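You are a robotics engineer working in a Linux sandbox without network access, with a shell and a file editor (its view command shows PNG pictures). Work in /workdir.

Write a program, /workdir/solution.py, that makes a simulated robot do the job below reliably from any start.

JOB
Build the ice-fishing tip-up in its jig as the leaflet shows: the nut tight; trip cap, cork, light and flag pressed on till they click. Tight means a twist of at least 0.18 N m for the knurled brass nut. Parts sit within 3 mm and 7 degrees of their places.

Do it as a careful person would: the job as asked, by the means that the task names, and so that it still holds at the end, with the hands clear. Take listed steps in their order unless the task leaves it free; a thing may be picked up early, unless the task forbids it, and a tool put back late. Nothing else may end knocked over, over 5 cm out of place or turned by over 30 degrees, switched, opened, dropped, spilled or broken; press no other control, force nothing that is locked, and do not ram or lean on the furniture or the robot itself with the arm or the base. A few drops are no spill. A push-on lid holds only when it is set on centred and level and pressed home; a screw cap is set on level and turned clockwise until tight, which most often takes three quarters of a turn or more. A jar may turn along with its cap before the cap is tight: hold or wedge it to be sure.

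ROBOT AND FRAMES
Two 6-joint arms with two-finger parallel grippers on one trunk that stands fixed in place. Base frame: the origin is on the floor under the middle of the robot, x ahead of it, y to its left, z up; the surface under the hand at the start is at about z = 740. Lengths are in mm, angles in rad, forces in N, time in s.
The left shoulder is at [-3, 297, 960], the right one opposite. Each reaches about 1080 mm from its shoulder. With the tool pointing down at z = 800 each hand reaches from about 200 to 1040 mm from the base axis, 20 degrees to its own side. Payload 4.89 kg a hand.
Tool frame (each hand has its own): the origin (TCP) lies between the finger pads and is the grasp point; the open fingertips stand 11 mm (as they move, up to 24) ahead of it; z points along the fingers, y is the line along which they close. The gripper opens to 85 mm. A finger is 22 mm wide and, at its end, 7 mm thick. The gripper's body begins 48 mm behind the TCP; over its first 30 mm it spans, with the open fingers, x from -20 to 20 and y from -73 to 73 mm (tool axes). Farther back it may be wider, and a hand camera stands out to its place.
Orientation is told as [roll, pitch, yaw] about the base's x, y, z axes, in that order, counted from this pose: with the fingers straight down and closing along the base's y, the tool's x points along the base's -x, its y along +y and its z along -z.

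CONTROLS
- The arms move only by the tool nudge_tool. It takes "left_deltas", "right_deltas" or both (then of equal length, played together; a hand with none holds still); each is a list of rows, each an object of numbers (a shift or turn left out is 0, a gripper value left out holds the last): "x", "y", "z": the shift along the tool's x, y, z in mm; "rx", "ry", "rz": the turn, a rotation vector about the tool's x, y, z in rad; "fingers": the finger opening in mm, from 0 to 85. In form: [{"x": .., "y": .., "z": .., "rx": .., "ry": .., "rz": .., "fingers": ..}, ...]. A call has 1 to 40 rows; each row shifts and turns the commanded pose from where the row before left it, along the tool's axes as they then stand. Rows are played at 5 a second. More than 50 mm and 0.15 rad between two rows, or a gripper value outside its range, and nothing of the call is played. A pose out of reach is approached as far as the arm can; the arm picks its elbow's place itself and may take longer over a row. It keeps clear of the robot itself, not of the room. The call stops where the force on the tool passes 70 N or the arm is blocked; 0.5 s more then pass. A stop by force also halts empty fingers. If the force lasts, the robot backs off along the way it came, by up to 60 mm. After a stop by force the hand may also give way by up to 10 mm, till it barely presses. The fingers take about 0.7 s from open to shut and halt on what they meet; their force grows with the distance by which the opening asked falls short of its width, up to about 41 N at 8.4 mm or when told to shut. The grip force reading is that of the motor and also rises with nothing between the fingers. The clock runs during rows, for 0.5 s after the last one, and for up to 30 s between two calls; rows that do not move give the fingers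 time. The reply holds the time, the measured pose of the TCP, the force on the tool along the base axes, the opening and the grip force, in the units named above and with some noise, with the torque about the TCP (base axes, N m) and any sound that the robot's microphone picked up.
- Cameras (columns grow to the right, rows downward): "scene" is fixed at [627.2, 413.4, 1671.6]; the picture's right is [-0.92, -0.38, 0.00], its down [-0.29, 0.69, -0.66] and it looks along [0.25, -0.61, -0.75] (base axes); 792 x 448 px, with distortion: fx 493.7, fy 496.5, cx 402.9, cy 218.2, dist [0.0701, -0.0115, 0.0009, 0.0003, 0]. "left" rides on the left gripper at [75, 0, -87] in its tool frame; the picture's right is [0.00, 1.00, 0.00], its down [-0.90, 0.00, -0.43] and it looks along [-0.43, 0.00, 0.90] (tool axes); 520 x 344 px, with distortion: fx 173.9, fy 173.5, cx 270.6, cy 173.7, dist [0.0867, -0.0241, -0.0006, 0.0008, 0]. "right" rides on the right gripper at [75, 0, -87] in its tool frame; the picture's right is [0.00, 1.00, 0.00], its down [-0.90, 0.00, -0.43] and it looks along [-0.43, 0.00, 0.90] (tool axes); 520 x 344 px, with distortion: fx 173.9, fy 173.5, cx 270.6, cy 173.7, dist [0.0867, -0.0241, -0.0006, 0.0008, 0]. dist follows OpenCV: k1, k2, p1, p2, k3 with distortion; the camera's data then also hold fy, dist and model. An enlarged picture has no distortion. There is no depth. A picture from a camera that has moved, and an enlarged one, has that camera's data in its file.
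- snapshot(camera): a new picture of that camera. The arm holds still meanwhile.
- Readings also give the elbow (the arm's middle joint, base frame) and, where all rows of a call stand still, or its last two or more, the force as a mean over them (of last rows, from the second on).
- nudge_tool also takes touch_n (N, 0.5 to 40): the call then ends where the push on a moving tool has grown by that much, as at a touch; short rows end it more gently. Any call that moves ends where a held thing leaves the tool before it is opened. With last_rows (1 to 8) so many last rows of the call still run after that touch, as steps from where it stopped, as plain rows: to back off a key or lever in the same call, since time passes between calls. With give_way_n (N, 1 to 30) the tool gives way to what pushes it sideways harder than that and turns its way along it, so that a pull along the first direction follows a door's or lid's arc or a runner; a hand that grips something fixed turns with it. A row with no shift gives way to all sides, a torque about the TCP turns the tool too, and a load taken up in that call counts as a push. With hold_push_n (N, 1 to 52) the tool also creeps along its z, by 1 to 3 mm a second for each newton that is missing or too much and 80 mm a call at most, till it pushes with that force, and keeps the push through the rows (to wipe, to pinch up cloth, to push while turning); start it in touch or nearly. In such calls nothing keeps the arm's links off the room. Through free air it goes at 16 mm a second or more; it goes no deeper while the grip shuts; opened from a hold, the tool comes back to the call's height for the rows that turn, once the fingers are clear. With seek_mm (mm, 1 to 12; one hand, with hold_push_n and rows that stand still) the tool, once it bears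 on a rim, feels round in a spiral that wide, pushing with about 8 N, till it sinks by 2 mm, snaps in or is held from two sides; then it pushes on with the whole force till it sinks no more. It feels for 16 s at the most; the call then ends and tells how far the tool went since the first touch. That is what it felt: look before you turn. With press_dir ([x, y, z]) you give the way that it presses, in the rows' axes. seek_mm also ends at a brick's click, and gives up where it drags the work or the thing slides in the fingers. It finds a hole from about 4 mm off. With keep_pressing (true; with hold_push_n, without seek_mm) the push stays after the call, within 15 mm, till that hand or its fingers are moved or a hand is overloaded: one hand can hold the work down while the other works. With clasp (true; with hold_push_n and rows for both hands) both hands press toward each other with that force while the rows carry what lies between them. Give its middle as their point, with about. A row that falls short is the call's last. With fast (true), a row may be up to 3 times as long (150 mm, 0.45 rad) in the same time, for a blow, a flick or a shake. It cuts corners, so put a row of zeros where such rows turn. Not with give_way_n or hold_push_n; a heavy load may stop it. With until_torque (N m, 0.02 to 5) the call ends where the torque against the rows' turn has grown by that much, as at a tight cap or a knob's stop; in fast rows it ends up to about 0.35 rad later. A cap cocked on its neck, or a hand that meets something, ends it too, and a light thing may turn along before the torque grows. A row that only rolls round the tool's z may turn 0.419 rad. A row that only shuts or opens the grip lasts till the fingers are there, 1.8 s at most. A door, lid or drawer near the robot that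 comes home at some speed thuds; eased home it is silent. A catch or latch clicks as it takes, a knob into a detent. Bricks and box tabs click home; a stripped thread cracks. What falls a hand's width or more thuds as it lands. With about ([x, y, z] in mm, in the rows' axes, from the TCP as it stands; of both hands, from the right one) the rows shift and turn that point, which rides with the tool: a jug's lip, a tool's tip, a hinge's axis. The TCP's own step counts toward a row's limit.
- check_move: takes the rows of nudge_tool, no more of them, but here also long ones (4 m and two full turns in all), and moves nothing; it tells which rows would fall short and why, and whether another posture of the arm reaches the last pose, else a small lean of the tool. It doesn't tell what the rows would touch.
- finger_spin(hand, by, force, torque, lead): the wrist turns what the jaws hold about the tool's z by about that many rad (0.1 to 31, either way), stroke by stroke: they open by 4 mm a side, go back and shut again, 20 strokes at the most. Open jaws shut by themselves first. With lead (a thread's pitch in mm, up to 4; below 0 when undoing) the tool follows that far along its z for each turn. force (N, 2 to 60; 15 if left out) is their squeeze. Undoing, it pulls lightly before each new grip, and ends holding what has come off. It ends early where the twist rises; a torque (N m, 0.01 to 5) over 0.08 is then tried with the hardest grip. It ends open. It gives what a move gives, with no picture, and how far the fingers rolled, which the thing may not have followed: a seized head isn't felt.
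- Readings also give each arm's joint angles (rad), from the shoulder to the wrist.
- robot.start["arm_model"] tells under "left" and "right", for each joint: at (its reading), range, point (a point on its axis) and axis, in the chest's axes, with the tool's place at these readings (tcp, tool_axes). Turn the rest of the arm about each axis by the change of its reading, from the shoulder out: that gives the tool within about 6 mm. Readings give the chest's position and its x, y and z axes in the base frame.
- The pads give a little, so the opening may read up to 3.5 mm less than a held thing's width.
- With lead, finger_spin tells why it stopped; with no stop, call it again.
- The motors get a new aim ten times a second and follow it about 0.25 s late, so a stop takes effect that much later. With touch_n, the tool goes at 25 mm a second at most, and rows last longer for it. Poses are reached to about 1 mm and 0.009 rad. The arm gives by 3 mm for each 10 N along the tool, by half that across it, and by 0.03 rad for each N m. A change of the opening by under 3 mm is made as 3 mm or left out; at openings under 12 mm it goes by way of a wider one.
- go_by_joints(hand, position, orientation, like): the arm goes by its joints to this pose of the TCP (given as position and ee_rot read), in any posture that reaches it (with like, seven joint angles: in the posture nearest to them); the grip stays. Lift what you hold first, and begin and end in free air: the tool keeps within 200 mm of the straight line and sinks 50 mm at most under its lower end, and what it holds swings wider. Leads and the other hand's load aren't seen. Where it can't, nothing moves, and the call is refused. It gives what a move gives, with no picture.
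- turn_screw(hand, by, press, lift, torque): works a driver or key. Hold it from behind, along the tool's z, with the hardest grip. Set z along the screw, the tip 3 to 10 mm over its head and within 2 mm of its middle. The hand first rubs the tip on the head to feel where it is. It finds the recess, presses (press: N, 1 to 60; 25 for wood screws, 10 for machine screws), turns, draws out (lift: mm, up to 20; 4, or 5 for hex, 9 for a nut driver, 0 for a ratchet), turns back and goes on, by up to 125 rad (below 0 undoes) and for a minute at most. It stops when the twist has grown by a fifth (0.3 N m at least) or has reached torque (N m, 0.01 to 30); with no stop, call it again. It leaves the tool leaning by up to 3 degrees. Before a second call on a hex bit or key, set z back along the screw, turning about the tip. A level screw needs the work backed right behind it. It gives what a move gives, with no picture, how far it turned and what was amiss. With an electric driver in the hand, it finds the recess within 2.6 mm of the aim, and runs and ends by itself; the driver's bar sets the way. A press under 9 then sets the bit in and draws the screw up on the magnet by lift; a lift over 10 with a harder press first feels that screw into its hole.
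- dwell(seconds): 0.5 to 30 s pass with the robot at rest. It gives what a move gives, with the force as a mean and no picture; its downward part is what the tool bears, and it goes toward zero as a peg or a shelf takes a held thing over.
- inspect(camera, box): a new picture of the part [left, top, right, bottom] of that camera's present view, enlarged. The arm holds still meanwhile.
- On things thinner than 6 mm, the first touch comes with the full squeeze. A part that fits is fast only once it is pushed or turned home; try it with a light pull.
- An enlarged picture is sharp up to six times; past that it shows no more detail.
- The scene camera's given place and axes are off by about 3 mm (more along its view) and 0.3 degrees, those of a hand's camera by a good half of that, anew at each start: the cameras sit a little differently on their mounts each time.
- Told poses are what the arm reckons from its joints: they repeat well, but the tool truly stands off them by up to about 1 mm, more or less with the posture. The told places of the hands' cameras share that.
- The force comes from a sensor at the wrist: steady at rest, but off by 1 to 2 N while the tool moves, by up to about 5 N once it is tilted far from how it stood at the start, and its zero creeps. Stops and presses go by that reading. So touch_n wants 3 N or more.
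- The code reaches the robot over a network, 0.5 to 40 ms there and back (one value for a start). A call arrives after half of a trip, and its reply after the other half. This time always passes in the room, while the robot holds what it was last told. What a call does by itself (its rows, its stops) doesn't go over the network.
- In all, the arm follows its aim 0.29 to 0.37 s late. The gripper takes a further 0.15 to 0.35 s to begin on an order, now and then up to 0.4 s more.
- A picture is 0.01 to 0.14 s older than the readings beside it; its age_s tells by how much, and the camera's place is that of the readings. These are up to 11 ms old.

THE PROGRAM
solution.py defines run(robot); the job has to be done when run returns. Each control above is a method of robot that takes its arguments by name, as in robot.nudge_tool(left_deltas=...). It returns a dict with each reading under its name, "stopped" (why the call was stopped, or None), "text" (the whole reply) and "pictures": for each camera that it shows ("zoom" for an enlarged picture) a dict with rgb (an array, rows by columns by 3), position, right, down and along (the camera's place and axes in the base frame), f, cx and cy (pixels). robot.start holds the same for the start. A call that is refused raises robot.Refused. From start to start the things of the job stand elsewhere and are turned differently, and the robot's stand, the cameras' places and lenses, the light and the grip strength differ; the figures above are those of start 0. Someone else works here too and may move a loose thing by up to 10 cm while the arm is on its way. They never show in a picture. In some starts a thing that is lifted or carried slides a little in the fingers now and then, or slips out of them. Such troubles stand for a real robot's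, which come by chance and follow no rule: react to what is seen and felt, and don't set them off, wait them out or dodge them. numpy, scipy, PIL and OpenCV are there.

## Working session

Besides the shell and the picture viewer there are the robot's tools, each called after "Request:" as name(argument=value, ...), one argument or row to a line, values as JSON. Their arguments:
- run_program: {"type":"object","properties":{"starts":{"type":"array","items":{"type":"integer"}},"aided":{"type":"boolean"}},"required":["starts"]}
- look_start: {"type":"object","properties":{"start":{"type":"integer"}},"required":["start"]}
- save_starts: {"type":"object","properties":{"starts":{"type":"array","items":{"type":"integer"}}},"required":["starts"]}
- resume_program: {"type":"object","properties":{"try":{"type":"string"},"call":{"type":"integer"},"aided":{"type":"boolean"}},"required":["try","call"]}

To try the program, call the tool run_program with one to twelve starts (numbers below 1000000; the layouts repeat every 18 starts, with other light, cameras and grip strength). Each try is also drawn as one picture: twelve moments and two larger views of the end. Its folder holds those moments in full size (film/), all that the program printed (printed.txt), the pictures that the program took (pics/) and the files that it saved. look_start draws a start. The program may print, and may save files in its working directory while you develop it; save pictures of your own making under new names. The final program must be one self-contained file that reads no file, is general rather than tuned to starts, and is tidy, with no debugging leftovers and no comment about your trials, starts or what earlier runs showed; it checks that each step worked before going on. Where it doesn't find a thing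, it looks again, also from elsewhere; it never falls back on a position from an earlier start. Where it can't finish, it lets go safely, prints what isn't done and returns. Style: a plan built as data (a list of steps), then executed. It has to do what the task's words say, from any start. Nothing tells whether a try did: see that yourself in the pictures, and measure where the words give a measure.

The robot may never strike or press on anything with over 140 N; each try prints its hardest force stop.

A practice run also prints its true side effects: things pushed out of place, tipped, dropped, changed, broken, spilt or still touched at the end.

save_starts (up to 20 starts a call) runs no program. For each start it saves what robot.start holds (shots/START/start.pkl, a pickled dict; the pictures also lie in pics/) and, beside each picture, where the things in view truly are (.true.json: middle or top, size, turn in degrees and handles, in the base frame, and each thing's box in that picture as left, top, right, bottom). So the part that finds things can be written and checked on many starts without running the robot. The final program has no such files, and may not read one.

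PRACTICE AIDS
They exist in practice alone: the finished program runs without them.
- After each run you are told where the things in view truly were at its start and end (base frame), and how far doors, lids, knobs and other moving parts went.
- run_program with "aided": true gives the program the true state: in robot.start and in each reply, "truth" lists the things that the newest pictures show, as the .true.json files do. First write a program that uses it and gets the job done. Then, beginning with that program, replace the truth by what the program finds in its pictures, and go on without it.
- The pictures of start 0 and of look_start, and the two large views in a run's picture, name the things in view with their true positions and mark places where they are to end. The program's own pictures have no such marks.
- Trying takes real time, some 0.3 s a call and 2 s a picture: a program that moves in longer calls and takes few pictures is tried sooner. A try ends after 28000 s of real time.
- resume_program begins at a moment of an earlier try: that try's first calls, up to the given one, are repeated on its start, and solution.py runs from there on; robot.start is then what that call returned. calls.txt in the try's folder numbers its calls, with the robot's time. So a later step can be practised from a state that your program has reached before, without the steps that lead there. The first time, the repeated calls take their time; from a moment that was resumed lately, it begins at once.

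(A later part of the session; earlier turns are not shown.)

```bash
cd /workdir && cat exp/debug.py exp/inject.py tools/lib.py tools/lg.sh tools/sum.sh tools/ed.py; ls runs/020_start13 | head -50; bash tools/lg.sh 020_start13 200 | tail -70
```

```text
import pickle, time, re, traceback, os
np.set_printoptions(precision=2,suppress=True,linewidth=200)
LOG=open('log.txt','w'); T0=time.time(); TRUTH={}; NCALL=[0]; NPIC=[0]
NAMES={t.name:t for t in [JIG,HOLDER,RACK]+PARTS}
def log(*a): print(*a,file=LOG,flush=True)
_print=print
class Spy:
    def __init__(s,robot): s._r=robot; s.start=robot.start; s.Refused=robot.Refused
    def __getattr__(s,n):
        f=getattr(s._r,n)
        def g(**k):
            r=f(**k); NCALL[0]+=1
            for t in r.get('truth') or []: TRUTH[t['name']]=t
            if n!='inspect':
                rows=k.get('right_deltas') or []
                opt={a:(np.round(b,2).tolist() if isinstance(b,list) else b) for a,b in k.items() if not a.endswith('deltas') and a!='hand'}
                extra=[l for l in r['text'].split('\n') if l and not l.startswith(('left_','right_','clock','chest','right joints','left joints'))]
                fi=rows[0].get('fingers') if rows else None
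                ex=' '.join(extra).replace("the force on the tool changed by as much as was asked; the commanded pose now lies on the row's line, as far along as the tool got",'TOUCH').replace(' (right hand)','')
                log(f"  {NCALL[0]} {'' if n=='nudge_tool' else n} n{len(rows)}{'' if fi is None else ' f%.0f'%fi} {opt or ''} t={r['clock']:.0f} p={r['right_position']} F={r['right_force']} w={r['right_width']}", ex[:400])
            return r
        return g
def draw(v,S,P,im,col=(255,255,0),r=3):
    p,_=S.edges(carry(inverse(P),v.eye)); p=carry(P,p); p=p[v.sees(p)]
    for u in v.project(p): cv2.circle(im,tuple(int(round(a*4)) for a in u),r,col,-1,cv2.LINE_AA,2)
SHAPES={id(t.shape):t for t in NAMES.values()}
LAST={}
def record(who,t,views,pose,out,axes=np.eye(3),note=''):
    shape=t.shape
    d=(carry(out,shape.middle)-carry(pose,shape.middle))@axes; a=np.degrees(turn_of(out@inverse(pose)))@axes
    tr=TRUTH.get(t.name); NPIC[0]+=1
    log(f"FIT {NPIC[0]} {who} {t.name.split()[-1]} moved {np.round(d,1)} {np.round(a,1)} edge {edge_support(views,shape,out):.2f}/{edge_support(views,shape,out,list(axes.T)):.2f} at {np.round(out[:3,3],1)}", '' if not tr or 'centre' not in tr else f"err {np.round(carry(out,shape.middle)-tr['centre'],1)}"+(f" yaw {heading(out[:3,0]):.1f}/{tr.get('yaw')}" if who in('seat','hole') and t.period else ''),note)
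    if not views: return
    ims=[]
    for v in views[-3:]:
        im=v.rgb.copy(); draw(v,shape,out,im); ims.append(cv2.resize(im,(640,424),interpolation=cv2.INTER_AREA))
    cv2.imwrite(f'fit{NPIC[0]:03d}.jpg',np.hstack(ims)[:,:,::-1])
    pickle.dump(dict(name=t.name,who=who,pose=pose,out=out,axes=axes,views=[dict(jpg=cv2.imencode('.jpg',v.rgb,[1,97])[1],f=v.focal,c=v.centre,tool=v.tool,camera=v.camera,w=[w for w in range(90) if fingers_shape(w) is v.fingers[0]][0],covers=[(SHAPES[id(s)].name if id(s) in SHAPES else 'stand',p) for s,p in v.covers]) for v in views]),open(f'fit{NPIC[0]:03d}.pkl','wb'))
def around(cls,name,before=None,after=None):
    f=getattr(cls,name)
    def g(self,*a,**k):
        memo=before(self,*a) if before else None
        try: r=f(self,*a,**k)
        except Trouble as e:
            if after and name=='follow_slide': after(self,memo,'FAILED',*a)
            raise
        if after: after(self,memo,r,*a)
        return r
    setattr(cls,name,g)
def say(name,show=lambda *a:''): return lambda b,*a: log(f'> {name}',show(b,*a),f'[{time.time()-T0:.0f}s]')
def tdesc(b,part,tr,*a):
    t=tr.tool_at(b.bench.poses[part]); u=tr.goal@inverse(tr.held)
    return f"{part.name} cost {tr.cost:.1f} w{tr.grip.width:.0f}{' skew' if tr.grip.skew is not None else ''} tilt {angle_between(t[:3,2],-Z):.0f}/{angle_between(u[:3,2],-Z):.0f} slide {tr.slide} goal {np.round(tr.goal[:3,3],1)}"
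around(Handler,'take',say('take',tdesc)); around(Scout,'locate',say('locate',lambda b,t:t.name))
for n in ('enter','set_down','feel','wiggle','lay_anew','screw_anew','press_on_top','twist','search','look_again','withdraw'): around(Builder,n,say(n))
around(Scout,'close_looks',None,lambda b,m,r,*a:LAST.update(views=r))
around(Handler,'hand_view',None,lambda b,m,r,*a:LAST.update(views=r))
around(Scout,'refined',None,lambda b,m,r,views,t,pose,w:record('confirm' if w>3 else 'hover',t,views if w>3 else views[-1:],pose,r))
def held_after(who):
    def f(b,m,r):
        T=LAST['views'][0].tool; h=b.hold
        record(who,h.part,LAST['views'],T@m,T@h.held@(h.misread if who=='slide' else np.eye(4)),T[:3,:3],f"misread {np.round(T[:3,:3].T@carry(T@h.held@h.misread-T@h.held,h.part.shape.middle),1)} {r}" if who=='learn' else r if isinstance(r,str) else f'shift {r:.1f}')
    return f
around(Handler,'learn_hold',lambda b:b.hold.held,held_after('learn'))
around(Handler,'follow_slide',lambda b:b.hold.held@b.hold.misread,held_after('slide'))
def seat_after(b,m,r,st):
    vs=b.without(LAST['views'],st.part); record('seat',st.part,vs,m,m if r is None else r,note='NOT FOUND' if r is None else f'askew {is_askew(inverse(m)@r)} fastened {b.fastened}')
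around(Builder,'find_on_seat',lambda b,st:st.goal(b.bench),seat_after)
around(Builder,'find_hole',lambda b,st:b.bench.poses[st.base],lambda b,m,r,st:st.base is ORANGE_STICK and record('hole',st.base,LAST['views'],m,b.bench.poses[st.base]))
def low_before(b,goal,*a):
    p=b.arm.pose@b.hold.held; return f"from {np.round(p[:3,3]-goal[:3,3],1)} lean {np.round(np.degrees(turn_of(p@inverse(goal))),1)}"
around(Handler,'lower',low_before,lambda b,m,r,goal,*a:log('   lower',np.round(a,1),m,'height %.1f'%b.height(goal)))
def spot_after(b,m,r,thing,views,*a):
    P=b.bench.poses.get(thing); tr=TRUTH.get(thing.name)
    log('spot',thing.name,r,'' if P is None else f"q {quality(views,thing.shape,P):.2f} at {np.round(P[:3,3])} up {np.round(P[2,:3],1)} {'' if not tr else np.round(carry(P,thing.shape.middle)-tr['centre'],1)}",f'[{time.time()-T0:.0f}s]')
around(Scout,'spot',None,spot_after)
def save(b,work,st):
    pickle.dump(dict(call=NCALL[0],poses={t.name:p for t,p in b.bench.poses.items()},stands=b.bench.stands,mat=b.bench.mat,kin=b.bench.kinematics.__dict__,mount=b.arm.mount,aim=b.arm.aim,lens=b.arm.lens),open(f'state_{work.__name__}{PLAN.index(st)}.pkl','wb'))
    if work.__name__=='build': log('STEP',PLAN.index(st),st.part.name,'call',NCALL[0])
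around(Builder,'persist',save)
def print(*a,file=None,**k):
    if file is None: log('PRINT',*a)
    _print(*a,file=file,**k)
_run=run
def run(robot):
    robot=Spy(robot)
    for t in robot.start.get('truth',[]): TRUTH[t['name']]=t
    _run(robot)
ONCE=set()
def once(k):
    if k in ONCE: return False
    ONCE.add(k); log('INJECT',k); return True
_enter=Builder.enter
def enter(self,step,tr):
    p,h=step.part,self.hold
    sight=unit((h.held[:3,3]-self.arm.mount[:3,3])*(1,0,1))
    def lie(M):
        new=M@h.held; h.misread=inverse(new)@h.held@h.misread; h.held=new
    if 0 and once('shaft yaw'): lie(h.held@turn(Z,25)@inverse(h.held))
    if p is RED_WASHER and once('red sight'): lie(shift(*5*sight))
    if 0 and once('tube sight'): lie(shift(*-5*sight))
    if p is CORK and once('cork side'): lie(shift(0,4,0))
    if p in (CAP,FLAG) and once('yaw '+p.name): lie(h.held@turn(Z,11)@inverse(h.held))
    if p is STEEL_WASHER and once('washer on stick'):
        self.set_down(shift(38,0,0)@tr.goal,Z,anyhow=True); self.note(p,fallen(p,tr.goal)); raise Trouble('injected drop')
    if p is LIGHT and once('light on jig'):
        g=self.bench.poses[JIG]@shift(0,60,30)@inverse(shift(*step.goal(self.bench)[:3,3]))@tr.goal
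        g=shift(*(carry(self.bench.poses[JIG],[25,60,140])-tr.goal[:3,3]))@tr.goal
        self.bring(g,0); self.let_go(fallen(p,g),Z); raise Trouble('injected drop')
    return _enter(self,step,tr)
Builder.enter=enter
_lay=Builder.lay
def lay(self,tr):
    p=self.hold.part
    if p in (PALE_STICK,ORANGE_STICK) and once('askew '+p.name):
        self.arm.line(about(tr.goal[:3,3],turn(Z,5))@self.arm.aim); self.lower(tr.goal,-3,8,3); return self.let_go(tr.goal,tr.leave)
    return _lay(self,tr)
Builder.lay=lay
_tighten=Builder.tighten
def tighten(self,tr,height):
    if once('nut loose'):
        self.arm.call("finger_spin", hand=HAND, by=10, force=20, torque=NUT_TORQUE, lead=THREAD_PITCH)
        return self.arm.line(shift(z=HOVER) @ self.arm.aim, 12)
    return _tighten(self,tr,height)
Builder.tighten=tighten
import sys,pickle,glob,time,os
os.chdir('/workdir'); sys.path.insert(0,'tools')
for _f in sorted(glob.glob('src/*.py')): exec(compile(open(_f).read(),_f,'exec'))
np.set_printoptions(precision=2,suppress=True,linewidth=160)
from sheet import sheet
def load(k):
    return pickle.load(open(glob.glob(f'runs/00[89]_start{36+k}/data.pkl')[0],'rb'))
def mkview(e,mount=None): return View(e['pic'],e['tool'],CAMERA_MOUNT if mount is None else mount,fingers_shape(round(e['w'])))
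def draw(v,S,P,im=None,col=(255,255,0),r=3):
    im=v.rgb.copy() if im is None else im
    p,_=S.edges(carry(inverse(P),v.eye)); p=carry(P,p); p=p[v.local(p)[:,2]>10]
    for u in v.project(p):
        if v.inside(u): cv2.circle(im,tuple(int(round(a*4)) for a in u),r,col,-1,cv2.LINE_AA,2)
    return im
ALL={t.name:t for t in [JIG,HOLDER,RACK,SHAFT,SPOOL,RED_WASHER,TUBE,PALE_STICK,ORANGE_STICK,STEEL_WASHER,NUT,CAP,CORK,LIGHT,FLAG]}
ALL['tip-up leaflet']=ALL['carburetor leaflet']=STAND
REF=pickle.load(open('exp/ref.pkl','rb'))
def loadfit(run,n):
    F=pickle.load(open(f'runs/{run}/fit{n:03d}.pkl','rb')); vs=[]
    for e in F['views']:
        v=View(dict(rgb=cv2.imdecode(e['jpg'],1),f=e['f'],cx=e['c'][0]+.5,cy=e['c'][1]+.5),e['tool'],inverse(e['tool'])@e['camera'],fingers_shape(e['w']))
        v.covers=[((STAND if n=='stand' else ALL[n]).shape,p) for n,p in e['covers']]; vs.append(v)
    F['views']=vs; F['thing']=ALL[F['name']]; return F
def state(run,tag):
    S=pickle.load(open(f'runs/{run}/state_{tag}.pkl','rb')); K=Kinematics.__new__(Kinematics); K.__dict__.update(S['kin'])
    return Bench(K,{ALL[n]:p for n,p in S['poses'].items()},S['stands'],S['mat'])
COL=dict(black=(0,0,0),brass=(200,160,0),green=(0,220,0),orange=(255,120,30),pale=(230,210,150),paper=(235,235,235),red=(230,0,0),steel=(150,160,180),umber=(90,60,30),white=(255,255,255),wood=(160,80,30))
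def topmap(B,sc=.62,title=''):
    im=np.full((int(1150*sc),int(900*sc),3),90,np.uint8)
    px=lambda p:np.int32(np.column_stack([(p[:,0]-380)*sc,(330-p[:,1])*sc]))
    cv2.fillConvexPoly(im,px(B.mat),(110,150,125))
    for S,P in sorted(B.covers,key=lambda c:-c[0].radius):
        for s in S.solids:
            o=px(outline_of(carry(P@s.pose,s.hull()))); cv2.fillConvexPoly(im,o,COL.get(s.colour,(60,100,60))); cv2.polylines(im,[o],True,(60,60,60))
    for r in (800,920,1000): cv2.circle(im,tuple(px(B.kinematics.base[None])[0].tolist()),int(r*sc),(0,0,255))
    cv2.putText(im,title,(8,30),0,1,(255,255,0),2); return im
#!/bin/bash
grep -vE "^  [0-9]+  n[0-9]+( f[1-9][0-9]*)?  t=[0-9]+ p=\[[^]]*\] F=\[[^]]*\] w=[0-9.]+ *$" /workdir/runs/$1/log.txt | sed -E "s/'touch_n'/T/; s/  +/ /g" | cut -c1-${2:-300}
#!/bin/bash
# one-line summaries of a run's tries
for d in /workdir/runs/$1_start*; do f=$d/log.txt
echo "$(basename $d): $(grep -c '^> take' $f) takes, feel $(grep -c '> feel' $f) wig $(grep -c '> wiggle' $f) anew $(grep -cE '> (lay_anew|screw_anew|press_on_top)' $f) notseat $(grep -c 'NOT FOUND' $f) thud $(grep -c thud $f) snaps $(grep snap $f | grep -oE "touch_n': [0-9]+" | cut -d' ' -f2 | xargs) $(grep -oE '\[[0-9]+s\]' $f | tail -1)"; done
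def sub(f,a,b):
    import glob
    f=glob.glob('/workdir/src/'+f+'*')[0] if not f.endswith('.py') else f
    s=open(f).read(); assert s.count(a)==1,(f,a,s.count(a)); open(f,'w').write(s.replace(a,b))
calls.txt
film
film.png
fit001.jpg
fit001.pkl
fit002.jpg
fit002.pkl
fit003.jpg
fit003.pkl
fit004.jpg
fit004.pkl
fit005.jpg
fit005.pkl
fit006.jpg
fit006.pkl
fit007.jpg
fit007.pkl
fit008.jpg
fit008.pkl
fit009.jpg
fit009.pkl
fit010.jpg
fit010.pkl
fit011.jpg
fit011.pkl
fit012.jpg
fit012.pkl
fit013.jpg
fit013.pkl
fit014.jpg
fit014.pkl
fit015.jpg
fit015.pkl
fit016.jpg
fit016.pkl
fit017.jpg
fit017.pkl
fit018.jpg
fit018.pkl
fit019.jpg
fit019.pkl
fit020.jpg
fit020.pkl
fit021.jpg
fit021.pkl
fit022.jpg
fit022.pkl
fit023.jpg
fit023.pkl
fit024.jpg
FIT 18 confirm shaft moved [1. 0.2 0.3] [-0.1 0.2 -1. ] edge 0.41/0.31 at [ 883.1 -312. 760.5] err [ 1.6 0. -0.5] 
FIT 19 confirm shaft moved [-2. 0.7 -1.1] [-0. 0. -0.2] edge 0.27/0.19 at [1016.6 -232.4 758.6] err [-1.4 0.6 -1.9] 
PRINT Setback: the spool shaft isn't found.
FIT 20 seat shaft moved [0. 0. 0.] [ 0. -0. 0.] edge 0.15/0.12 at [ 890. -235.3 744.6] err [-60. 37.7 70.8] yaw -0.1/119.0 NOT FOUND
> locate spool shaft [359s]
> search [375s]
FIT 21 confirm shaft moved [ 1.7 1.7 -2.2] [-0.1 0.2 -0.3] edge 0.43/0.36 at [ 881.6 -312.9 755.4] err [-0. -0.2 -3.3] 
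FIT 22 confirm shaft moved [ 1.8 1.6 -0.2] [-0. 0. -1.2] edge 0.27/0.17 at [1019. -234.6 757.1] err [ 0. -0.3 -1.3] 
> search [405s]
FIT 23 confirm shaft moved [ 0.4 0.3 -0.1] [-0.1 0.2 -1. ] edge 0.45/0.42 at [ 882.7 -311.9 759.3] err [ 1.3 0.1 -1.6] 
FIT 24 confirm shaft moved [-2.3 0.9 -0.6] [-0. 0.1 -0.3] edge 0.26/0.17 at [1016.7 -232.4 758.4] err [-1.4 0.7 -2. ] 
PRINT Setback: the spool shaft isn't found.
> look_again [423s]
FIT 25 seat shaft moved [0. 0. 0.] [ 0. -0. 0.] edge 0.12/0.09 at [ 890. -235.3 744.6] err [-60. 37.7 70.8] yaw -0.1/119.0 NOT FOUND
> locate spool shaft [448s]
> search [467s]
FIT 26 confirm shaft moved [ 0.9 0.6 -0.8] [ 0.1 -0.2 -0.3] edge 0.34/0.30 at [ 880.2 -314. 756.5] err [-1.3 -1.4 -1.9] 
FIT 27 confirm shaft moved [2.7 0.9 2. ] [-0. 0. -0.] edge 0.24/0.17 at [1018.7 -234.2 759.6] err [ 0.5 -1.1 0.9] 
> search [499s]
FIT 28 confirm shaft moved [2.5 1.9 0.3] [ 0. -0.1 0.2] edge 0.42/0.36 at [ 879.9 -314.9 759. ] err [-2.3 -1.5 -0.3] 
FIT 29 confirm shaft moved [-0.7 0.2 -0.5] [-0. 0. -0.1] edge 0.26/0.14 at [1012.7 -236.2 758.3] err [-5.4 -3.2 -1.2] 
PRINT Setback: the spool shaft isn't found.
FIT 30 seat shaft moved [0. 0. 0.] [ 0. -0. 0.] edge 0.10/0.09 at [ 890. -235.3 744.6] err [-60. 37.7 70.8] yaw -0.1/119.0 NOT FOUND
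> locate spool shaft [521s]
> search [542s]
FIT 31 confirm shaft moved [ 0.8 1. -0.7] [ 0.1 -0.1 -0.1] edge 0.37/0.35 at [ 880. -313.4 756.9] err [-1.5 -0.9 -1.5] 
FIT 32 confirm shaft moved [ 1.2 1.2 -0.7] [-0. 0. -0.7] edge 0.25/0.16 at [1017.8 -234.9 756.9] err [-1.1 -0.7 -1.5] 
> search [575s]
FIT 33 confirm shaft moved [ 0.9 0.6 -0.7] [ 0.1 -0.2 -0.3] edge 0.39/0.34 at [ 880. -313.8 756.7] err [-1.6 -1.3 -1.9] 
FIT 34 confirm shaft moved [1.1 0.7 0.3] [-0. 0. -1.] edge 0.26/0.16 at [1017.5 -235.4 758. ] err [-1.4 -1.1 -0.8] 
PRINT Setback: the spool shaft isn't found.
FIT 35 seat shaft moved [0. 0. 0.] [ 0. -0. 0.] edge 0.10/0.08 at [ 890. -235.3 744.6] err [-60. 37.7 70.8] yaw -0.1/119.0 NOT FOUND
> locate spool shaft [597s]
> search [616s]
FIT 36 confirm shaft moved [ 0.3 0.5 -0.5] [-0.2 0.3 -1.1] edge 0.42/0.38 at [ 882.7 -311.6 758.6] err [ 1.3 0.3 -2. ] 
FIT 37 confirm shaft moved [-2.5 1. -0.6] [ 0. -0. -0.5] edge 0.26/0.19 at [1016.7 -232.5 758. ] err [-1.5 0.8 -2.1] 
> search [648s]
FIT 38 confirm shaft moved [0.9 0.6 0.5] [ 0. -0. -0.9] edge 0.45/0.40 at [ 883.1 -311.7 760. ] err [ 1.6 0.5 -0.7] 
FIT 39 confirm shaft moved [-1.6 1.1 -0.5] [-0. 0. -0.2] edge 0.27/0.18 at [1017.1 -232.1 758.9] err [-0.9 1. -1.7] 
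PRINT Setback: the spool shaft isn't found.
FIT 40 seat shaft moved [0. 0. 0.] [ 0. -0. 0.] edge 0.15/0.11 at [ 890. -235.3 744.6] err [-60. 37.7 70.8] yaw -0.1/119.0 NOT FOUND
> locate spool shaft [673s]
> search [691s]
FIT 41 confirm shaft moved [ 0.6 0.6 -0.9] [ 0.1 -0.1 -0.4] edge 0.37/0.34 at [ 879.6 -314.1 757.3] err [-1.9 -1.6 -1.3] 
FIT 42 confirm shaft moved [1.3 1.1 0.1] [-0. 0. -0.9] edge 0.25/0.16 at [1017.6 -235.2 758.4] err [-1.2 -1.1 -0.3] 
> search [724s]
FIT 43 confirm shaft moved [ 0.5 0.9 -0.7] [ 0.1 -0.1 -0.4] edge 0.40/0.36 at [ 879.9 -313.8 756.6] err [-1.8 -1. -1.7] 
FIT 44 confirm shaft moved [1.8 2. 1.8] [-0. -0. 0.1] edge 0.26/0.16 at [1017.5 -232.6 759.5] err [-0.5 0. 0.9] 
PRINT Setback: the spool shaft isn't found.
FIT 45 seat shaft moved [0. 0. 0.] [ 0. -0. 0.] edge 0.11/0.08 at [ 890. -235.3 744.6] err [-60. 37.7 70.8] yaw -0.1/119.0 NOT FOUND
> locate spool shaft [746s]
> search [765s]
FIT 46 confirm shaft moved [ 0. 0.3 -0.5] [-0.2 0.3 -1.1] edge 0.43/0.40 at [ 882.8 -311.7 758.8] err [ 1.4 0.3 -1.6] 
FIT 47 confirm shaft moved [-3. 0.5 -0.3] [ 0. -0.1 -0.4] edge 0.27/0.21 at [1016.6 -232.7 758.6] err [-1.6 0.5 -1.4] 
> search [802s]
FIT 48 confirm shaft moved [ 0.8 0.5 -0.7] [-0.1 0.2 -1. ] edge 0.43/0.39 at [ 883. -311.7 759.3] err [ 1.5 0.4 -1.6] 
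FIT 49 confirm shaft moved [-2.5 0.4 -0.3] [ 0. -0. -0.4] edge 0.22/0.16 at [1016.4 -233. 759.4] err [-1.8 0.2 -1.2] 
PRINT Setback: the spool shaft isn't found.
FIT 50 seat shaft moved [0. 0. 0.] [ 0. -0. 0.] edge 0.14/0.12 at [ 890. -235.3 744.6] err [-60. 37.7 70.8] yaw -0.1/119.0 NOT FOUND
> locate spool shaft [824s]
> search [842s]
FIT 51 confirm shaft moved [-0. 0.4 0. ] [-0.1 0.3 -1. ] edge 0.42/0.39 at [ 882.8 -311.7 758.9] err [ 1.4 0.3 -1.5] 
FIT 52 confirm shaft moved [-2.2 -1.2 0.6] [-0. 0.1 -2.4] edge 0.28/0.19 at [1018.7 -236.9 758.9] err [-0.8 -1.3 -1. ] 
> search [881s]
FIT 53 confirm shaft moved [0.6 0.6 0.2] [-0. 0.1 -0.9] edge 0.44/0.40 at [ 883.1 -311.7 759.7] err [ 1.6 0.4 -1.1] 
FIT 54 confirm shaft moved [-2.3 0.7 -0.6] [-0. 0. -0.2] edge 0.26/0.15 at [1016.7 -232.5 758.8] err [-1.3 0.6 -1.8] 
PRINT Setback: the spool shaft isn't found.
PRINT Giving up: the spool shaft can't be put in place.
> withdraw [899s]
PRINT Not done: spool shaft, line spool, red drag washer, black guide tube, pale cross stick, orange flag stick, steel top washer, knurled brass nut, black trip cap, hook cork, green strike light, red
```

View /workdir/runs/020_start13/fit023.jpg

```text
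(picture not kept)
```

```bash
cd /workdir && bash tools/lg.sh 020_start13 220 | grep -v "^spot" | sed -n '1,60p'; cat src/40_arm.py
```

```text
> locate red signal flag [129s]
FIT 1 confirm flag moved [-0.4 0.7 0. ] [-0.4 -0.9 -0. ] edge 0.88/0.83 at [ 873. -316.7 756.7] err [-1.2 0. -0.7] 
> take red signal flag cost 1.0 w21 tilt 23/20 slide 0.0 goal [ 733.6 -695.4 752.8] [145s]
FIT 2 hover flag moved [-0.1 -0.2 0.2] [-0.1 -0.2 0. ] edge 0.88/0.77 at [ 872.9 -316.9 757.1] err [-1.3 -0.1 -0.5] 
 51 n11 {T: 7.0} t=130 p=[839.5, -314.3, 769.8] F=[-1.1, -0.3, 0.2] w=36.8 
 52 n1 f0 t=132 p=[839.5, -314.2, 769.8] F=[-0.8, -0.3, 0.5] w=20.8 
> set_down [151s]
 55 n6 {T: 5.0} t=140 p=[724.3, -662.7, 776.8] F=[0.3, 0.4, 0.2] w=20.8 
 lower [10] from [-0.9 1.1 32.9] lean [-0. -0.1 -0.2] height 9.4
 56 n16 {T: 3.5} t=144 p=[724.2, -662.9, 766.4] F=[-0.4, 0.5, 0.3] w=20.8 stopped in row 16: TOUCH
 lower [-6. 3.5] from [-1. 1.1 9.4] lean [ 0. -0.1 -0.2] height -1.0
 58 n5 {T: 10.0} t=148 p=[724.0, -663.0, 826.0] F=[0.5, 0.1, -1.7] w=31.6 
STEP 0 spool shaft call 58
> locate spool shaft [159s]
FIT 3 confirm shaft moved [-0.2 0.3 -1.4] [0. 0.3 0.1] edge 0.77/0.69 at [ 910.3 -459.7 744.9] err [-0.1 0.1 0.1] 
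> take spool shaft cost 0.1 w8 tilt 0/0 slide 0.0 goal [ 890. -235.3 744.6] [164s]
FIT 4 hover shaft moved [-0.1 -0.1 0. ] [-0.1 0. -0. ] edge 0.82/0.71 at [ 910.2 -459.9 744.9] err [-0.2 -0.1 0.1] 
 67 n11 {T: 7.0} t=164 p=[909.5, -460.0, 893.2] F=[0.6, 0.2, -0.5] w=24.4 
 68 n1 f0 t=165 p=[909.5, -460.0, 893.3] F=[0.8, 0.0, -0.3] w=8.0 
FIT 5 learn shaft moved [ 0. -0.2 0.1] [-0.1 -0.3 0. ] edge 0.76/0.62 at [ 910.5 -459.8 744.8] err [-0.2 -0.1 0.1] misread [-0.8 -0. 1.4] None
> enter [171s]
FIT 6 slide shaft moved [-33.8 0.1 -12.1] [ 0.1 -36.7 0. ] edge 0.78/0.54 at [ 969.1 -255.7 807. ] err [32.7 -8.8 13.9] shift 50.5
PRINT Setback: there is no free way for the arm.
 73 dwell n0 {'seconds': 1.5} t=174 p=[890.4, -235.3, 929.7] F=[-0.5, -0.2, -0.9] w=7.2 
> set_down [177s]
 74 n8 t=176 p=[909.8, -458.7, 924.9] F=[0.0, -0.4, -0.8] w=0.0 stopped in row 8: the held thing left the tool; the commanded pose is now the measured one
 77 n5 {T: 10.0} t=183 p=[890.8, -234.2, 990.2] F=[0.0, -0.4, -0.8] w=16.8 
FIT 7 seat shaft moved [0. 0. 0.] [ 0. -0. 0.] edge 0.03/0.03 at [ 890. -235.3 744.6] err [-60. 37.7 70.8] yaw -0.1/119.0 NOT FOUND
> locate spool shaft [186s]
FIT 8 confirm shaft moved [ 0.5 -2.4 -0.5] [0. 0. 0.7] edge 0.11/0.07 at [ 968.7 -256.9 745. ] err [-27.1 27.8 55.5] 
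> search [197s]
FIT 9 confirm shaft moved [-0.2 -0.5 1.4] [-0.1 0.1 0. ] edge 0.36/0.34 at [ 883.4 -311.6 758.5] err [ 1.7 1.2 -0. ] 
FIT 10 confirm shaft moved [-4.1 -0.5 0.8] [-0.1 0.1 -0.8] edge 0.32/0.22 at [1016.7 -232.8 757.4] err [-2.2 1.2 -0.7] 
> search [204s]
> search [220s]
FIT 11 confirm shaft moved [0.3 0.3 2.5] [-0.4 0.5 0.1] edge 0.37/0.30 at [ 880.5 -314.3 759.8] err [-1.5 -1.1 0.4] 
FIT 12 confirm shaft moved [2.2 1.5 0.8] [-0. 0.1 -0.2] edge 0.30/0.22 at [1018.7 -233.1 757.2] err [ 0.4 0.1 -1.3] 
> search [253s]
FIT 13 confirm shaft moved [ 1.8 1.2 -1.9] [-0. 0.2 -0.5] edge 0.39/0.35 at [ 881.6 -312.8 755.6] err [-0. -0.2 -3.4] 
FIT 14 confirm shaft moved [1.8 0.8 2.7] [-0. 0. -1.1] edge 0.23/0.15 at [1018.8 -234.7 759.9] err [-0. -0.6 1.2] 
PRINT Setback: the spool shaft isn't found.
FIT 15 seat shaft moved [0. 0. 0.] [ 0. -0. 0.] edge 0.11/0.08 at [ 890. -235.3 744.6] err [-60. 37.7 70.8] yaw -0.1/119.0 NOT FOUND
> locate spool shaft [278s]
> search [296s]
FIT 16 confirm shaft moved [ 0.7 0.3 -0.8] [-0.2 0.3 -1.1] edge 0.45/0.40 at [ 883. -311.8 758.8] err [ 1.6 0.2 -1.6] 
FIT 17 confirm shaft moved [-2.5 0.6 -1.5] [ 0. -0.1 -0.3] edge 0.26/0.18 at [1016.5 -232.6 757.7] err [-1.6 0.4 -2.3] 
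> search [332s]
FIT 18 confirm shaft moved [1. 0.2 0.3] [-0.1 0.2 -1. ] edge 0.41/0.31 at [ 883.1 -312. 760.5] err [ 1.6 0. -0.5] 
FIT 19 confirm shaft moved [-2. 0.7 -1.1] [-0. 0. -0.2] edge 0.27/0.19 at [1016.6 -232.4 758.6] err [-1.4 0.6 -1.9] 
PRINT Setback: the spool shaft isn't found.
FIT 20 seat shaft moved [0. 0. 0.] [ 0. -0. 0.] edge 0.15/0.12 at [ 890. -235.3 744.6] err [-60. 37.7 70.8] yaw -0.1/119.0 NOT FOUND
> locate spool shaft [359s]
> search [375s]
FIT 21 confirm shaft moved [ 1.7 1.7 -2.2] [-0.1 0.2 -0.3] edge 0.43/0.36 at [ 881.6 -312.9 755.4] err [-0. -0.2 -3.3] 
FIT 22 confirm shaft moved [ 1.8 1.6 -0.2] [-0. 0. -1.2] edge 0.27/0.17 at [1019. -234.6 757.1] err [ 0. -0.3 -1.3] 
> search [405s]
FIT 23 confirm shaft moved [ 0.4 0.3 -0.1] [-0.1 0.2 -1. ] edge 0.45/0.42 at [ 882.7 -311.9 759.3] err [ 1.3 0.1 -1.6] 
FIT 24 confirm shaft moved [-2.3 0.9 -0.6] [-0. 0.1 -0.3] edge 0.26/0.17 at [1016.7 -232.4 758.4] err [-1.4 0.7 -2. ] 
PRINT Setback: the spool shaft isn't found.
> look_again [423s]
# ---------------------------------------------------------------------------
# The working arm: its shape, its kinematics and its moves.
# ---------------------------------------------------------------------------

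HAND, OTHER_HAND = "right", "left"
JOINTS = [0, 1, 3, 4, 5, 6]
PAD_WIDTH = 22.0
ARM_RADIUS, WRIST_RADIUS = 61.0, 44.0
CAMERA_MOUNT = shift(75, 0, -87) @ turn(Y, -25.5) @ turn(Z, 90)


def fingertip(opening):
    """How far the fingertips stand ahead of the TCP."""
    return float(np.interp(opening, (0, 20, 28, 40, 60, 72, 85), (23.8, 23.7, 23.3, 22.0, 18.6, 15.3, 11.0)))


def link(start, end, width, thickness):
    """A bar between two points."""
    start, end = np.array(start, float), np.array(end, float)
    ends = (-thickness / 2, np.linalg.norm(end - start) + thickness / 2)
    return Block(width, thickness, ends, pose=shift(*start) @ swing(Z, end - start))


@lru_cache(maxsize=None)
def fingers_shape(opening):
    half, tip = opening / 2, fingertip(opening)
    solids = [Block(36, 52, (-70, -48)), Block(40, 86, (-106, -66))]
    for side in (-1, 1):
        knuckle = (0, side * (58 + opening / 16), -70 - opening / 4)
        solids += [Block(PAD_WIDTH, (side * half, side * (half + 7.5)), (tip - 38, tip)),
                   Block(20, (side * (half + 7), side * (half + 13.5)), (tip - 50, tip - 7)),
                   link((0, side * 13, -82), (0, side * (half + 8), tip - 47), 36, 13),
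                   link(knuckle, (0, side * (half + 25), tip - 51), 28, 14)]
    return Shape(solids, 8)


GRIPPER_BODY = Shape([
    Round((-300, -104), 78), Block((-56, -30), 34, (-126, -84)),
    Block(28, 30, 28, pose=shift(82, 0, -102) @ turn(Y, -25.5)), link((36, 0, -123), (72, 0, -106), 14, 14)], 10)


class Kinematics:
    """A six-joint arm with three parallel middle joints, elbow up."""

    def __init__(self, model, chest):
        points, axes = np.array(model["point"])[JOINTS] + chest, np.array(model["axis"])[JOINTS]
        flat = points - np.outer((points - points[0]) @ axes[1], axes[1])
        self.base, self.limits = points[0], np.array(model["range"])[JOINTS]
        self.upper, self.fore = (np.linalg.norm(flat[i + 1] - flat[i]) for i in (1, 2))
        self.aside = (points[4] - points[0]) @ axes[1]
        self.wrist = abs((points[5] - points[4]) @ axes[4])
        self.tool = abs((np.array(model["tcp"]) + chest - points[4]) @ axes[5])
        self.reach = self.upper + self.fore + math.hypot(self.wrist, self.tool)

    def frames(self, q):
        """Elbow, the wrist's three corners and the tool's pose."""
        out = np.array([math.cos(q[0]), math.sin(q[0]), 0])
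        side = cross(Z, out)
        upper, fore, axis = (math.sin(a) * out + math.cos(a) * Z
                             for a in (q[1], q[1] + q[2], q[1] + q[2] - q[3] + math.pi / 2))
        elbow = self.base + self.upper * upper
        first = elbow + self.fore * fore
        second = first + self.aside * side
        third = second + self.wrist * axis
        z = math.sin(q[4]) * cross(side, axis) + math.cos(q[4]) * side
        x = -math.cos(q[5]) * axis - math.sin(q[5]) * cross(z, axis)
        pose = np.eye(4)
        pose[:3] = np.column_stack([x, cross(z, x), z, third + self.tool * z])
        return elbow, first, second, third, pose

    def pose(self, q):
        return self.frames(q)[-1]

    def joints(self, pose, spare=0.0):
        """Joint angles for a pose, or None unless it is reached with some mm to spare."""
        x, z = pose[:3, 0], pose[:3, 2]
        centre = pose[:3, 3] - self.tool * z - self.base
        radius = math.hypot(*centre[:2])
        if radius < 2 * self.aside:
            return None
        pan = math.atan2(centre[1], centre[0]) - math.asin(self.aside / radius)
        out, side = np.array([math.cos(pan), math.sin(pan), 0]), np.array([-math.sin(pan), math.cos(pan), 0])
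        if abs(z @ side) > 0.94:
            return None
        axis = unit(cross(z, side))
        first = centre - self.wrist * axis
        far, high = first @ out, first[2]
        span = math.hypot(far, high)
        if not 200 < span < self.upper + self.fore - 4 - spare:
            return None
        elbow = math.acos((span ** 2 - self.upper ** 2 - self.fore ** 2) / (2 * self.upper * self.fore))
        shoulder = math.atan2(far, high) - math.asin(self.fore * math.sin(elbow) / span)
        pitch = shoulder + elbow + math.pi / 2 - math.atan2(axis @ out, axis[2])
        q = np.array([pan, shoulder, elbow, pitch, math.acos(z @ side), math.atan2(axis @ pose[:3, 1], -axis @ x)])
        margin = 0.03 + spare * 0.01
        return q if ((q > self.limits[:, 0] + margin) & (q < self.limits[:, 1] - margin)).all() else None

    def links(self, q):
        """Points along the middle of the arm's long links, and of the wrist housings."""
        elbow, first, second, third, _ = self.frames(q)
        side, axis = unit(second - first), unit(third - second)
        arm = [np.linspace((self.base + elbow) / 2, elbow, 8) + 138 * side, np.linspace(elbow, elbow + 138 * side, 5),
               np.linspace(elbow, first + 8 * unit(first - elbow), 20) + 7 * side]
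        wrist = [np.linspace(first - 28 * side, second, 8), np.linspace(second - 28 * axis, third, 6)]
        return np.vstack(arm), np.vstack(wrist)


def straight(start, end, step=40.0, turn_step=0.13):
    """Poses along the straight way to end, without start."""
    twist = turn_of(inverse(start) @ end)
    way = end[:3, 3] - start[:3, 3]
    n = max(1, math.ceil(max(np.linalg.norm(way) / step, np.linalg.norm(twist) / turn_step)))
    return [shift(*(way * k / n)) @ start @ turn(np.degrees(twist) * k / n) for k in range(1, n + 1)]


class Arm:
    """Sends poses to a hand as rows, and keeps its latest readings."""

    def __init__(self, robot, hand):
        self.robot, self.hand = robot, hand
        self.reading = robot.start
        self.aim = self.pose
        self.lens = robot.start["pictures"][hand]
        self.mount = CAMERA_MOUNT
        self.heard = ""

    def read(self, name):
        return np.array(self.reading[f"{self.hand}_{name}"], float)

    @property
    def pose(self):
        pose = shift(*self.read("position"))
        pose[:3, :3] = Rotation.from_euler("xyz", self.read("ee_rot")).as_matrix()
        return pose @ FINGERS_DOWN

    @property
    def opening(self):
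        return float(self.read("width"))

    def call(self, control, **arguments):
        """Run a control and tell why it was stopped; afterwards the commanded pose is taken to lie near the measured one."""
        self.reading = getattr(self.robot, control)(**arguments)
        self.heard += self.reading["text"]
        pose = self.pose
        lead = np.clip(self.aim[:3, 3] - pose[:3, 3], -0.6, 0.6)
        lean = np.clip(turn_of(self.aim @ inverse(pose)), -0.0045, 0.0045)
        self.aim = shift(*lead) @ about(pose[:3, 3], turn(np.degrees(lean))) @ pose
        return self.reading["stopped"] or ("a link touches something" if "leant on" in self.reading["text"] else None)

    def play(self, poses, fingers=None, **options):
        """Go through the poses; tells why the motion was stopped, or None."""
        for first in range(0, len(poses), 40):
            rows = []
            for pose in poses[first:first + 40]:
                delta = inverse(self.aim) @ pose
                rows.append(dict(zip(("x", "y", "z", "rx", "ry", "rz"), map(float, [*delta[:3, 3], *turn_of(delta)]))))
                self.aim = pose
            if fingers is not None:
                rows[0]["fingers"] = float(fingers)
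            if stopped := self.call("nudge_tool", **{f"{self.hand}_deltas": rows}, **options):
                return stopped
        return None

    def line(self, goal, step=40.0, **options):
        return self.play(straight(self.aim, goal, step), **options)

    def settle(self, goal, point=np.zeros(3)):
        """Go to a pose in free air, and work off what a point of the tool's frame is still off by."""
        for attempt in range(4):
            error = carry(goal, point) - carry(self.pose, point)
            if np.linalg.norm(turn_of(goal @ inverse(self.pose))) > 0.009 or np.linalg.norm(error) > 3:
                aim = goal
            elif np.linalg.norm(error * (1, 1, 0.6)) > 0.45 + 0.1 * attempt:
                aim = shift(*0.7 * error) @ self.aim
            else:
                return
            if self.line(aim):
                return

    def fingers(self, opening):
        self.play([self.aim], fingers=opening)

    def zoom(self, box):
        """A picture of a part of the camera's frame, as a view that remembers the tool's pose."""
        picture = self.robot.inspect(camera=self.hand, box=[int(round(v)) for v in box])["pictures"]["zoom"]
        tool = shift(*self.read("position"))
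        axes = Rotation.from_matrix(np.column_stack([picture[k] for k in ("right", "down", "along")])).as_matrix()
        tool[:3, :3] = axes @ CAMERA_MOUNT[:3, :3].T
        return View(picture, tool, self.mount, fingers_shape(round(self.opening)))

    def look(self, points, border=8.0):
        """The largest picture that holds the points with a border (mm) round them."""
        local = carry(inverse(self.pose @ self.mount), points)
        local = local[local[:, 2] > 20] if (local[:, 2] > 20).any() else np.array([Z * 100])
        flat = np.clip(local[:, :2] / local[:, 2:], -1.6, 1.6)
        square = np.minimum((flat ** 2).sum(axis=1, keepdims=True), 2.0)
        uv = flat * (1 + self.lens["dist"][0] * square + self.lens["dist"][1] * square ** 2) * self.lens["f"]
        uv += self.lens["cx"], self.lens["cy"]
        size = np.array(self.lens["rgb"].shape[1::-1])
        margin = border * self.lens["f"] / np.median(local[:, 2])
        low, high = np.clip(uv.min(axis=0) - margin, 0, size), np.clip(uv.max(axis=0) + margin, 0, size)
        half = size / 2 * np.clip(((high - low) / size).max(), 1 / 5.5, 1)
        middle = np.clip((low + high) / 2, half, size - half)
        return self.zoom([*(middle - half), *(middle + half)])
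```

```bash
cd /workdir && for d in runs/015_* runs/018_*; do echo "$(basename $d) $(grep -E 'seat (cap|flag|shaft|stick)|hole' $d/log.txt | grep -v 'NOT FOUND' | grep -oE '(seat|hole) [a-z]+|yaw [-0-9.]+/[-0-9.]+' | xargs | sed 's/seat //g; s/yaw //g')"; done; ls runs/018_start0 | grep -v fit; cat runs/018_start0/printed.txt | tail -5
```

```text
015_start0 shaft stick stick cap hole stick hole stick hole stick hole stick hole stick hole stick hole stick hole stick hole stick hole stick
015_start10 shaft stick stick cap hole stick hole stick hole stick hole stick flag
015_start14 shaft stick stick cap hole stick hole stick hole stick hole stick hole stick hole stick hole stick hole stick hole stick
015_start2 shaft stick stick cap hole stick hole stick hole stick flag
015_start3 shaft stick stick cap hole stick hole stick hole stick flag
015_start4 shaft stick stick cap cap hole stick hole stick hole stick flag
015_start6 shaft stick stick cap hole stick hole stick hole stick flag
015_start7 shaft stick stick cap hole stick hole stick hole stick flag
018_start0 shaft 0.1/-90.0 stick 90.2/90.0 stick -179.8/-180.0 cap 0.2/-179.0 hole stick -179.4/-180.0 hole stick 180.0/-180.0 hole stick 179.9/180.0 flag 179.7/180.0
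018_start11 shaft -0.2/-90.0 stick 89.7/-90.0 stick 179.3/180.0 cap 0.2/0.0 hole stick 179.7/180.0 hole stick 179.7/180.0 hole stick -179.9/180.0 flag -179.7/-179.0
018_start13 shaft -0.1/-90.0 stick 90.2/90.0 stick -180.0/180.0 cap -0.4/-180.0 hole stick -179.6/-180.0 hole stick -179.8/-180.0 hole stick -180.0/-180.0 flag 179.8/180.0
018_start14 shaft 0.2/-90.0 shaft 0.2/-89.0 shaft 0.2/-89.0 shaft 0.2/-89.0 shaft 0.2/-89.0 stick 90.2/90.0 stick -179.6/-180.0 cap -0.1/180.0 hole stick -179.6/-180.0 hole stick -179.8/-180.0
018_start15 shaft -0.3/-90.0 stick 89.7/90.0 stick 179.7/180.0 cap -1.2/0.0 hole stick 179.9/180.0 hole stick 179.8/180.0 hole stick 179.7/180.0 flag 171.2/171.0 hole stick 179.9/-180.0 flag -179.9/-180.0
018_start16 shaft 0.0/-90.0 stick 90.0/90.0 stick 179.9/180.0 cap 2.4/-176.0 hole stick -179.7/-180.0 hole stick -179.8/-180.0 hole stick -179.5/-180.0 flag -178.8/-179.0
018_start17 shaft 0.2/-90.0 stick 90.3/90.0 stick -180.0/180.0 cap -0.8/0.0 hole stick -179.5/-180.0 hole stick -179.6/-180.0 hole stick -179.5/-180.0 hole stick -179.6/-180.0 hole stick -179.4/-180.0 hole stick -179.6/-180.0 hole stick -179.6/-180.0 flag -177.5/-177.0
018_start5 shaft 0.0/-90.0 stick 90.4/-90.0 stick -179.9/-180.0 cap 0.7/-180.0 hole stick -179.8/-180.0 hole stick -180.0/180.0 hole stick -179.8/180.0 hole for hole for hole stick -178.9/180.0 flag -178.6/-179.0 flag 179.2/179.0 hole stick -179.8/-180.0 hole for hole for hole for hole for hole for
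018_start8 shaft -0.3/-90.0 stick 89.7/-90.0 stick 179.7/180.0 cap -1.2/179.0 hole stick 179.8/180.0 hole stick 179.8/-180.0 hole stick 179.9/-180.0 flag -178.7/-179.0
018_start9 shaft 0.1/-89.0 stick 89.9/90.0 stick -179.9/-180.0 cap -0.1/1.0 hole stick -179.6/-180.0 hole stick -179.8/-180.0 hole stick -179.8/-180.0 flag -176.9/-177.0
calls.txt
film
film.png
log.txt
pics
printed.txt
solution.py
state_build0.pkl
state_build1.pkl
state_build10.pkl
state_build11.pkl
state_build2.pkl
state_build3.pkl
state_build4.pkl
state_build5.pkl
state_build6.pkl
state_build7.pkl
state_build8.pkl
state_build9.pkl
state_clear1.pkl
state_clear10.pkl
state_clear11.pkl
state_clear2.pkl
state_clear3.pkl
state_clear4.pkl
state_clear5.pkl
state_clear6.pkl
state_clear7.pkl
state_clear8.pkl
state_clear9.pkl
Setback: the orange flag stick wasn't grasped.
The tip-up is built.
```

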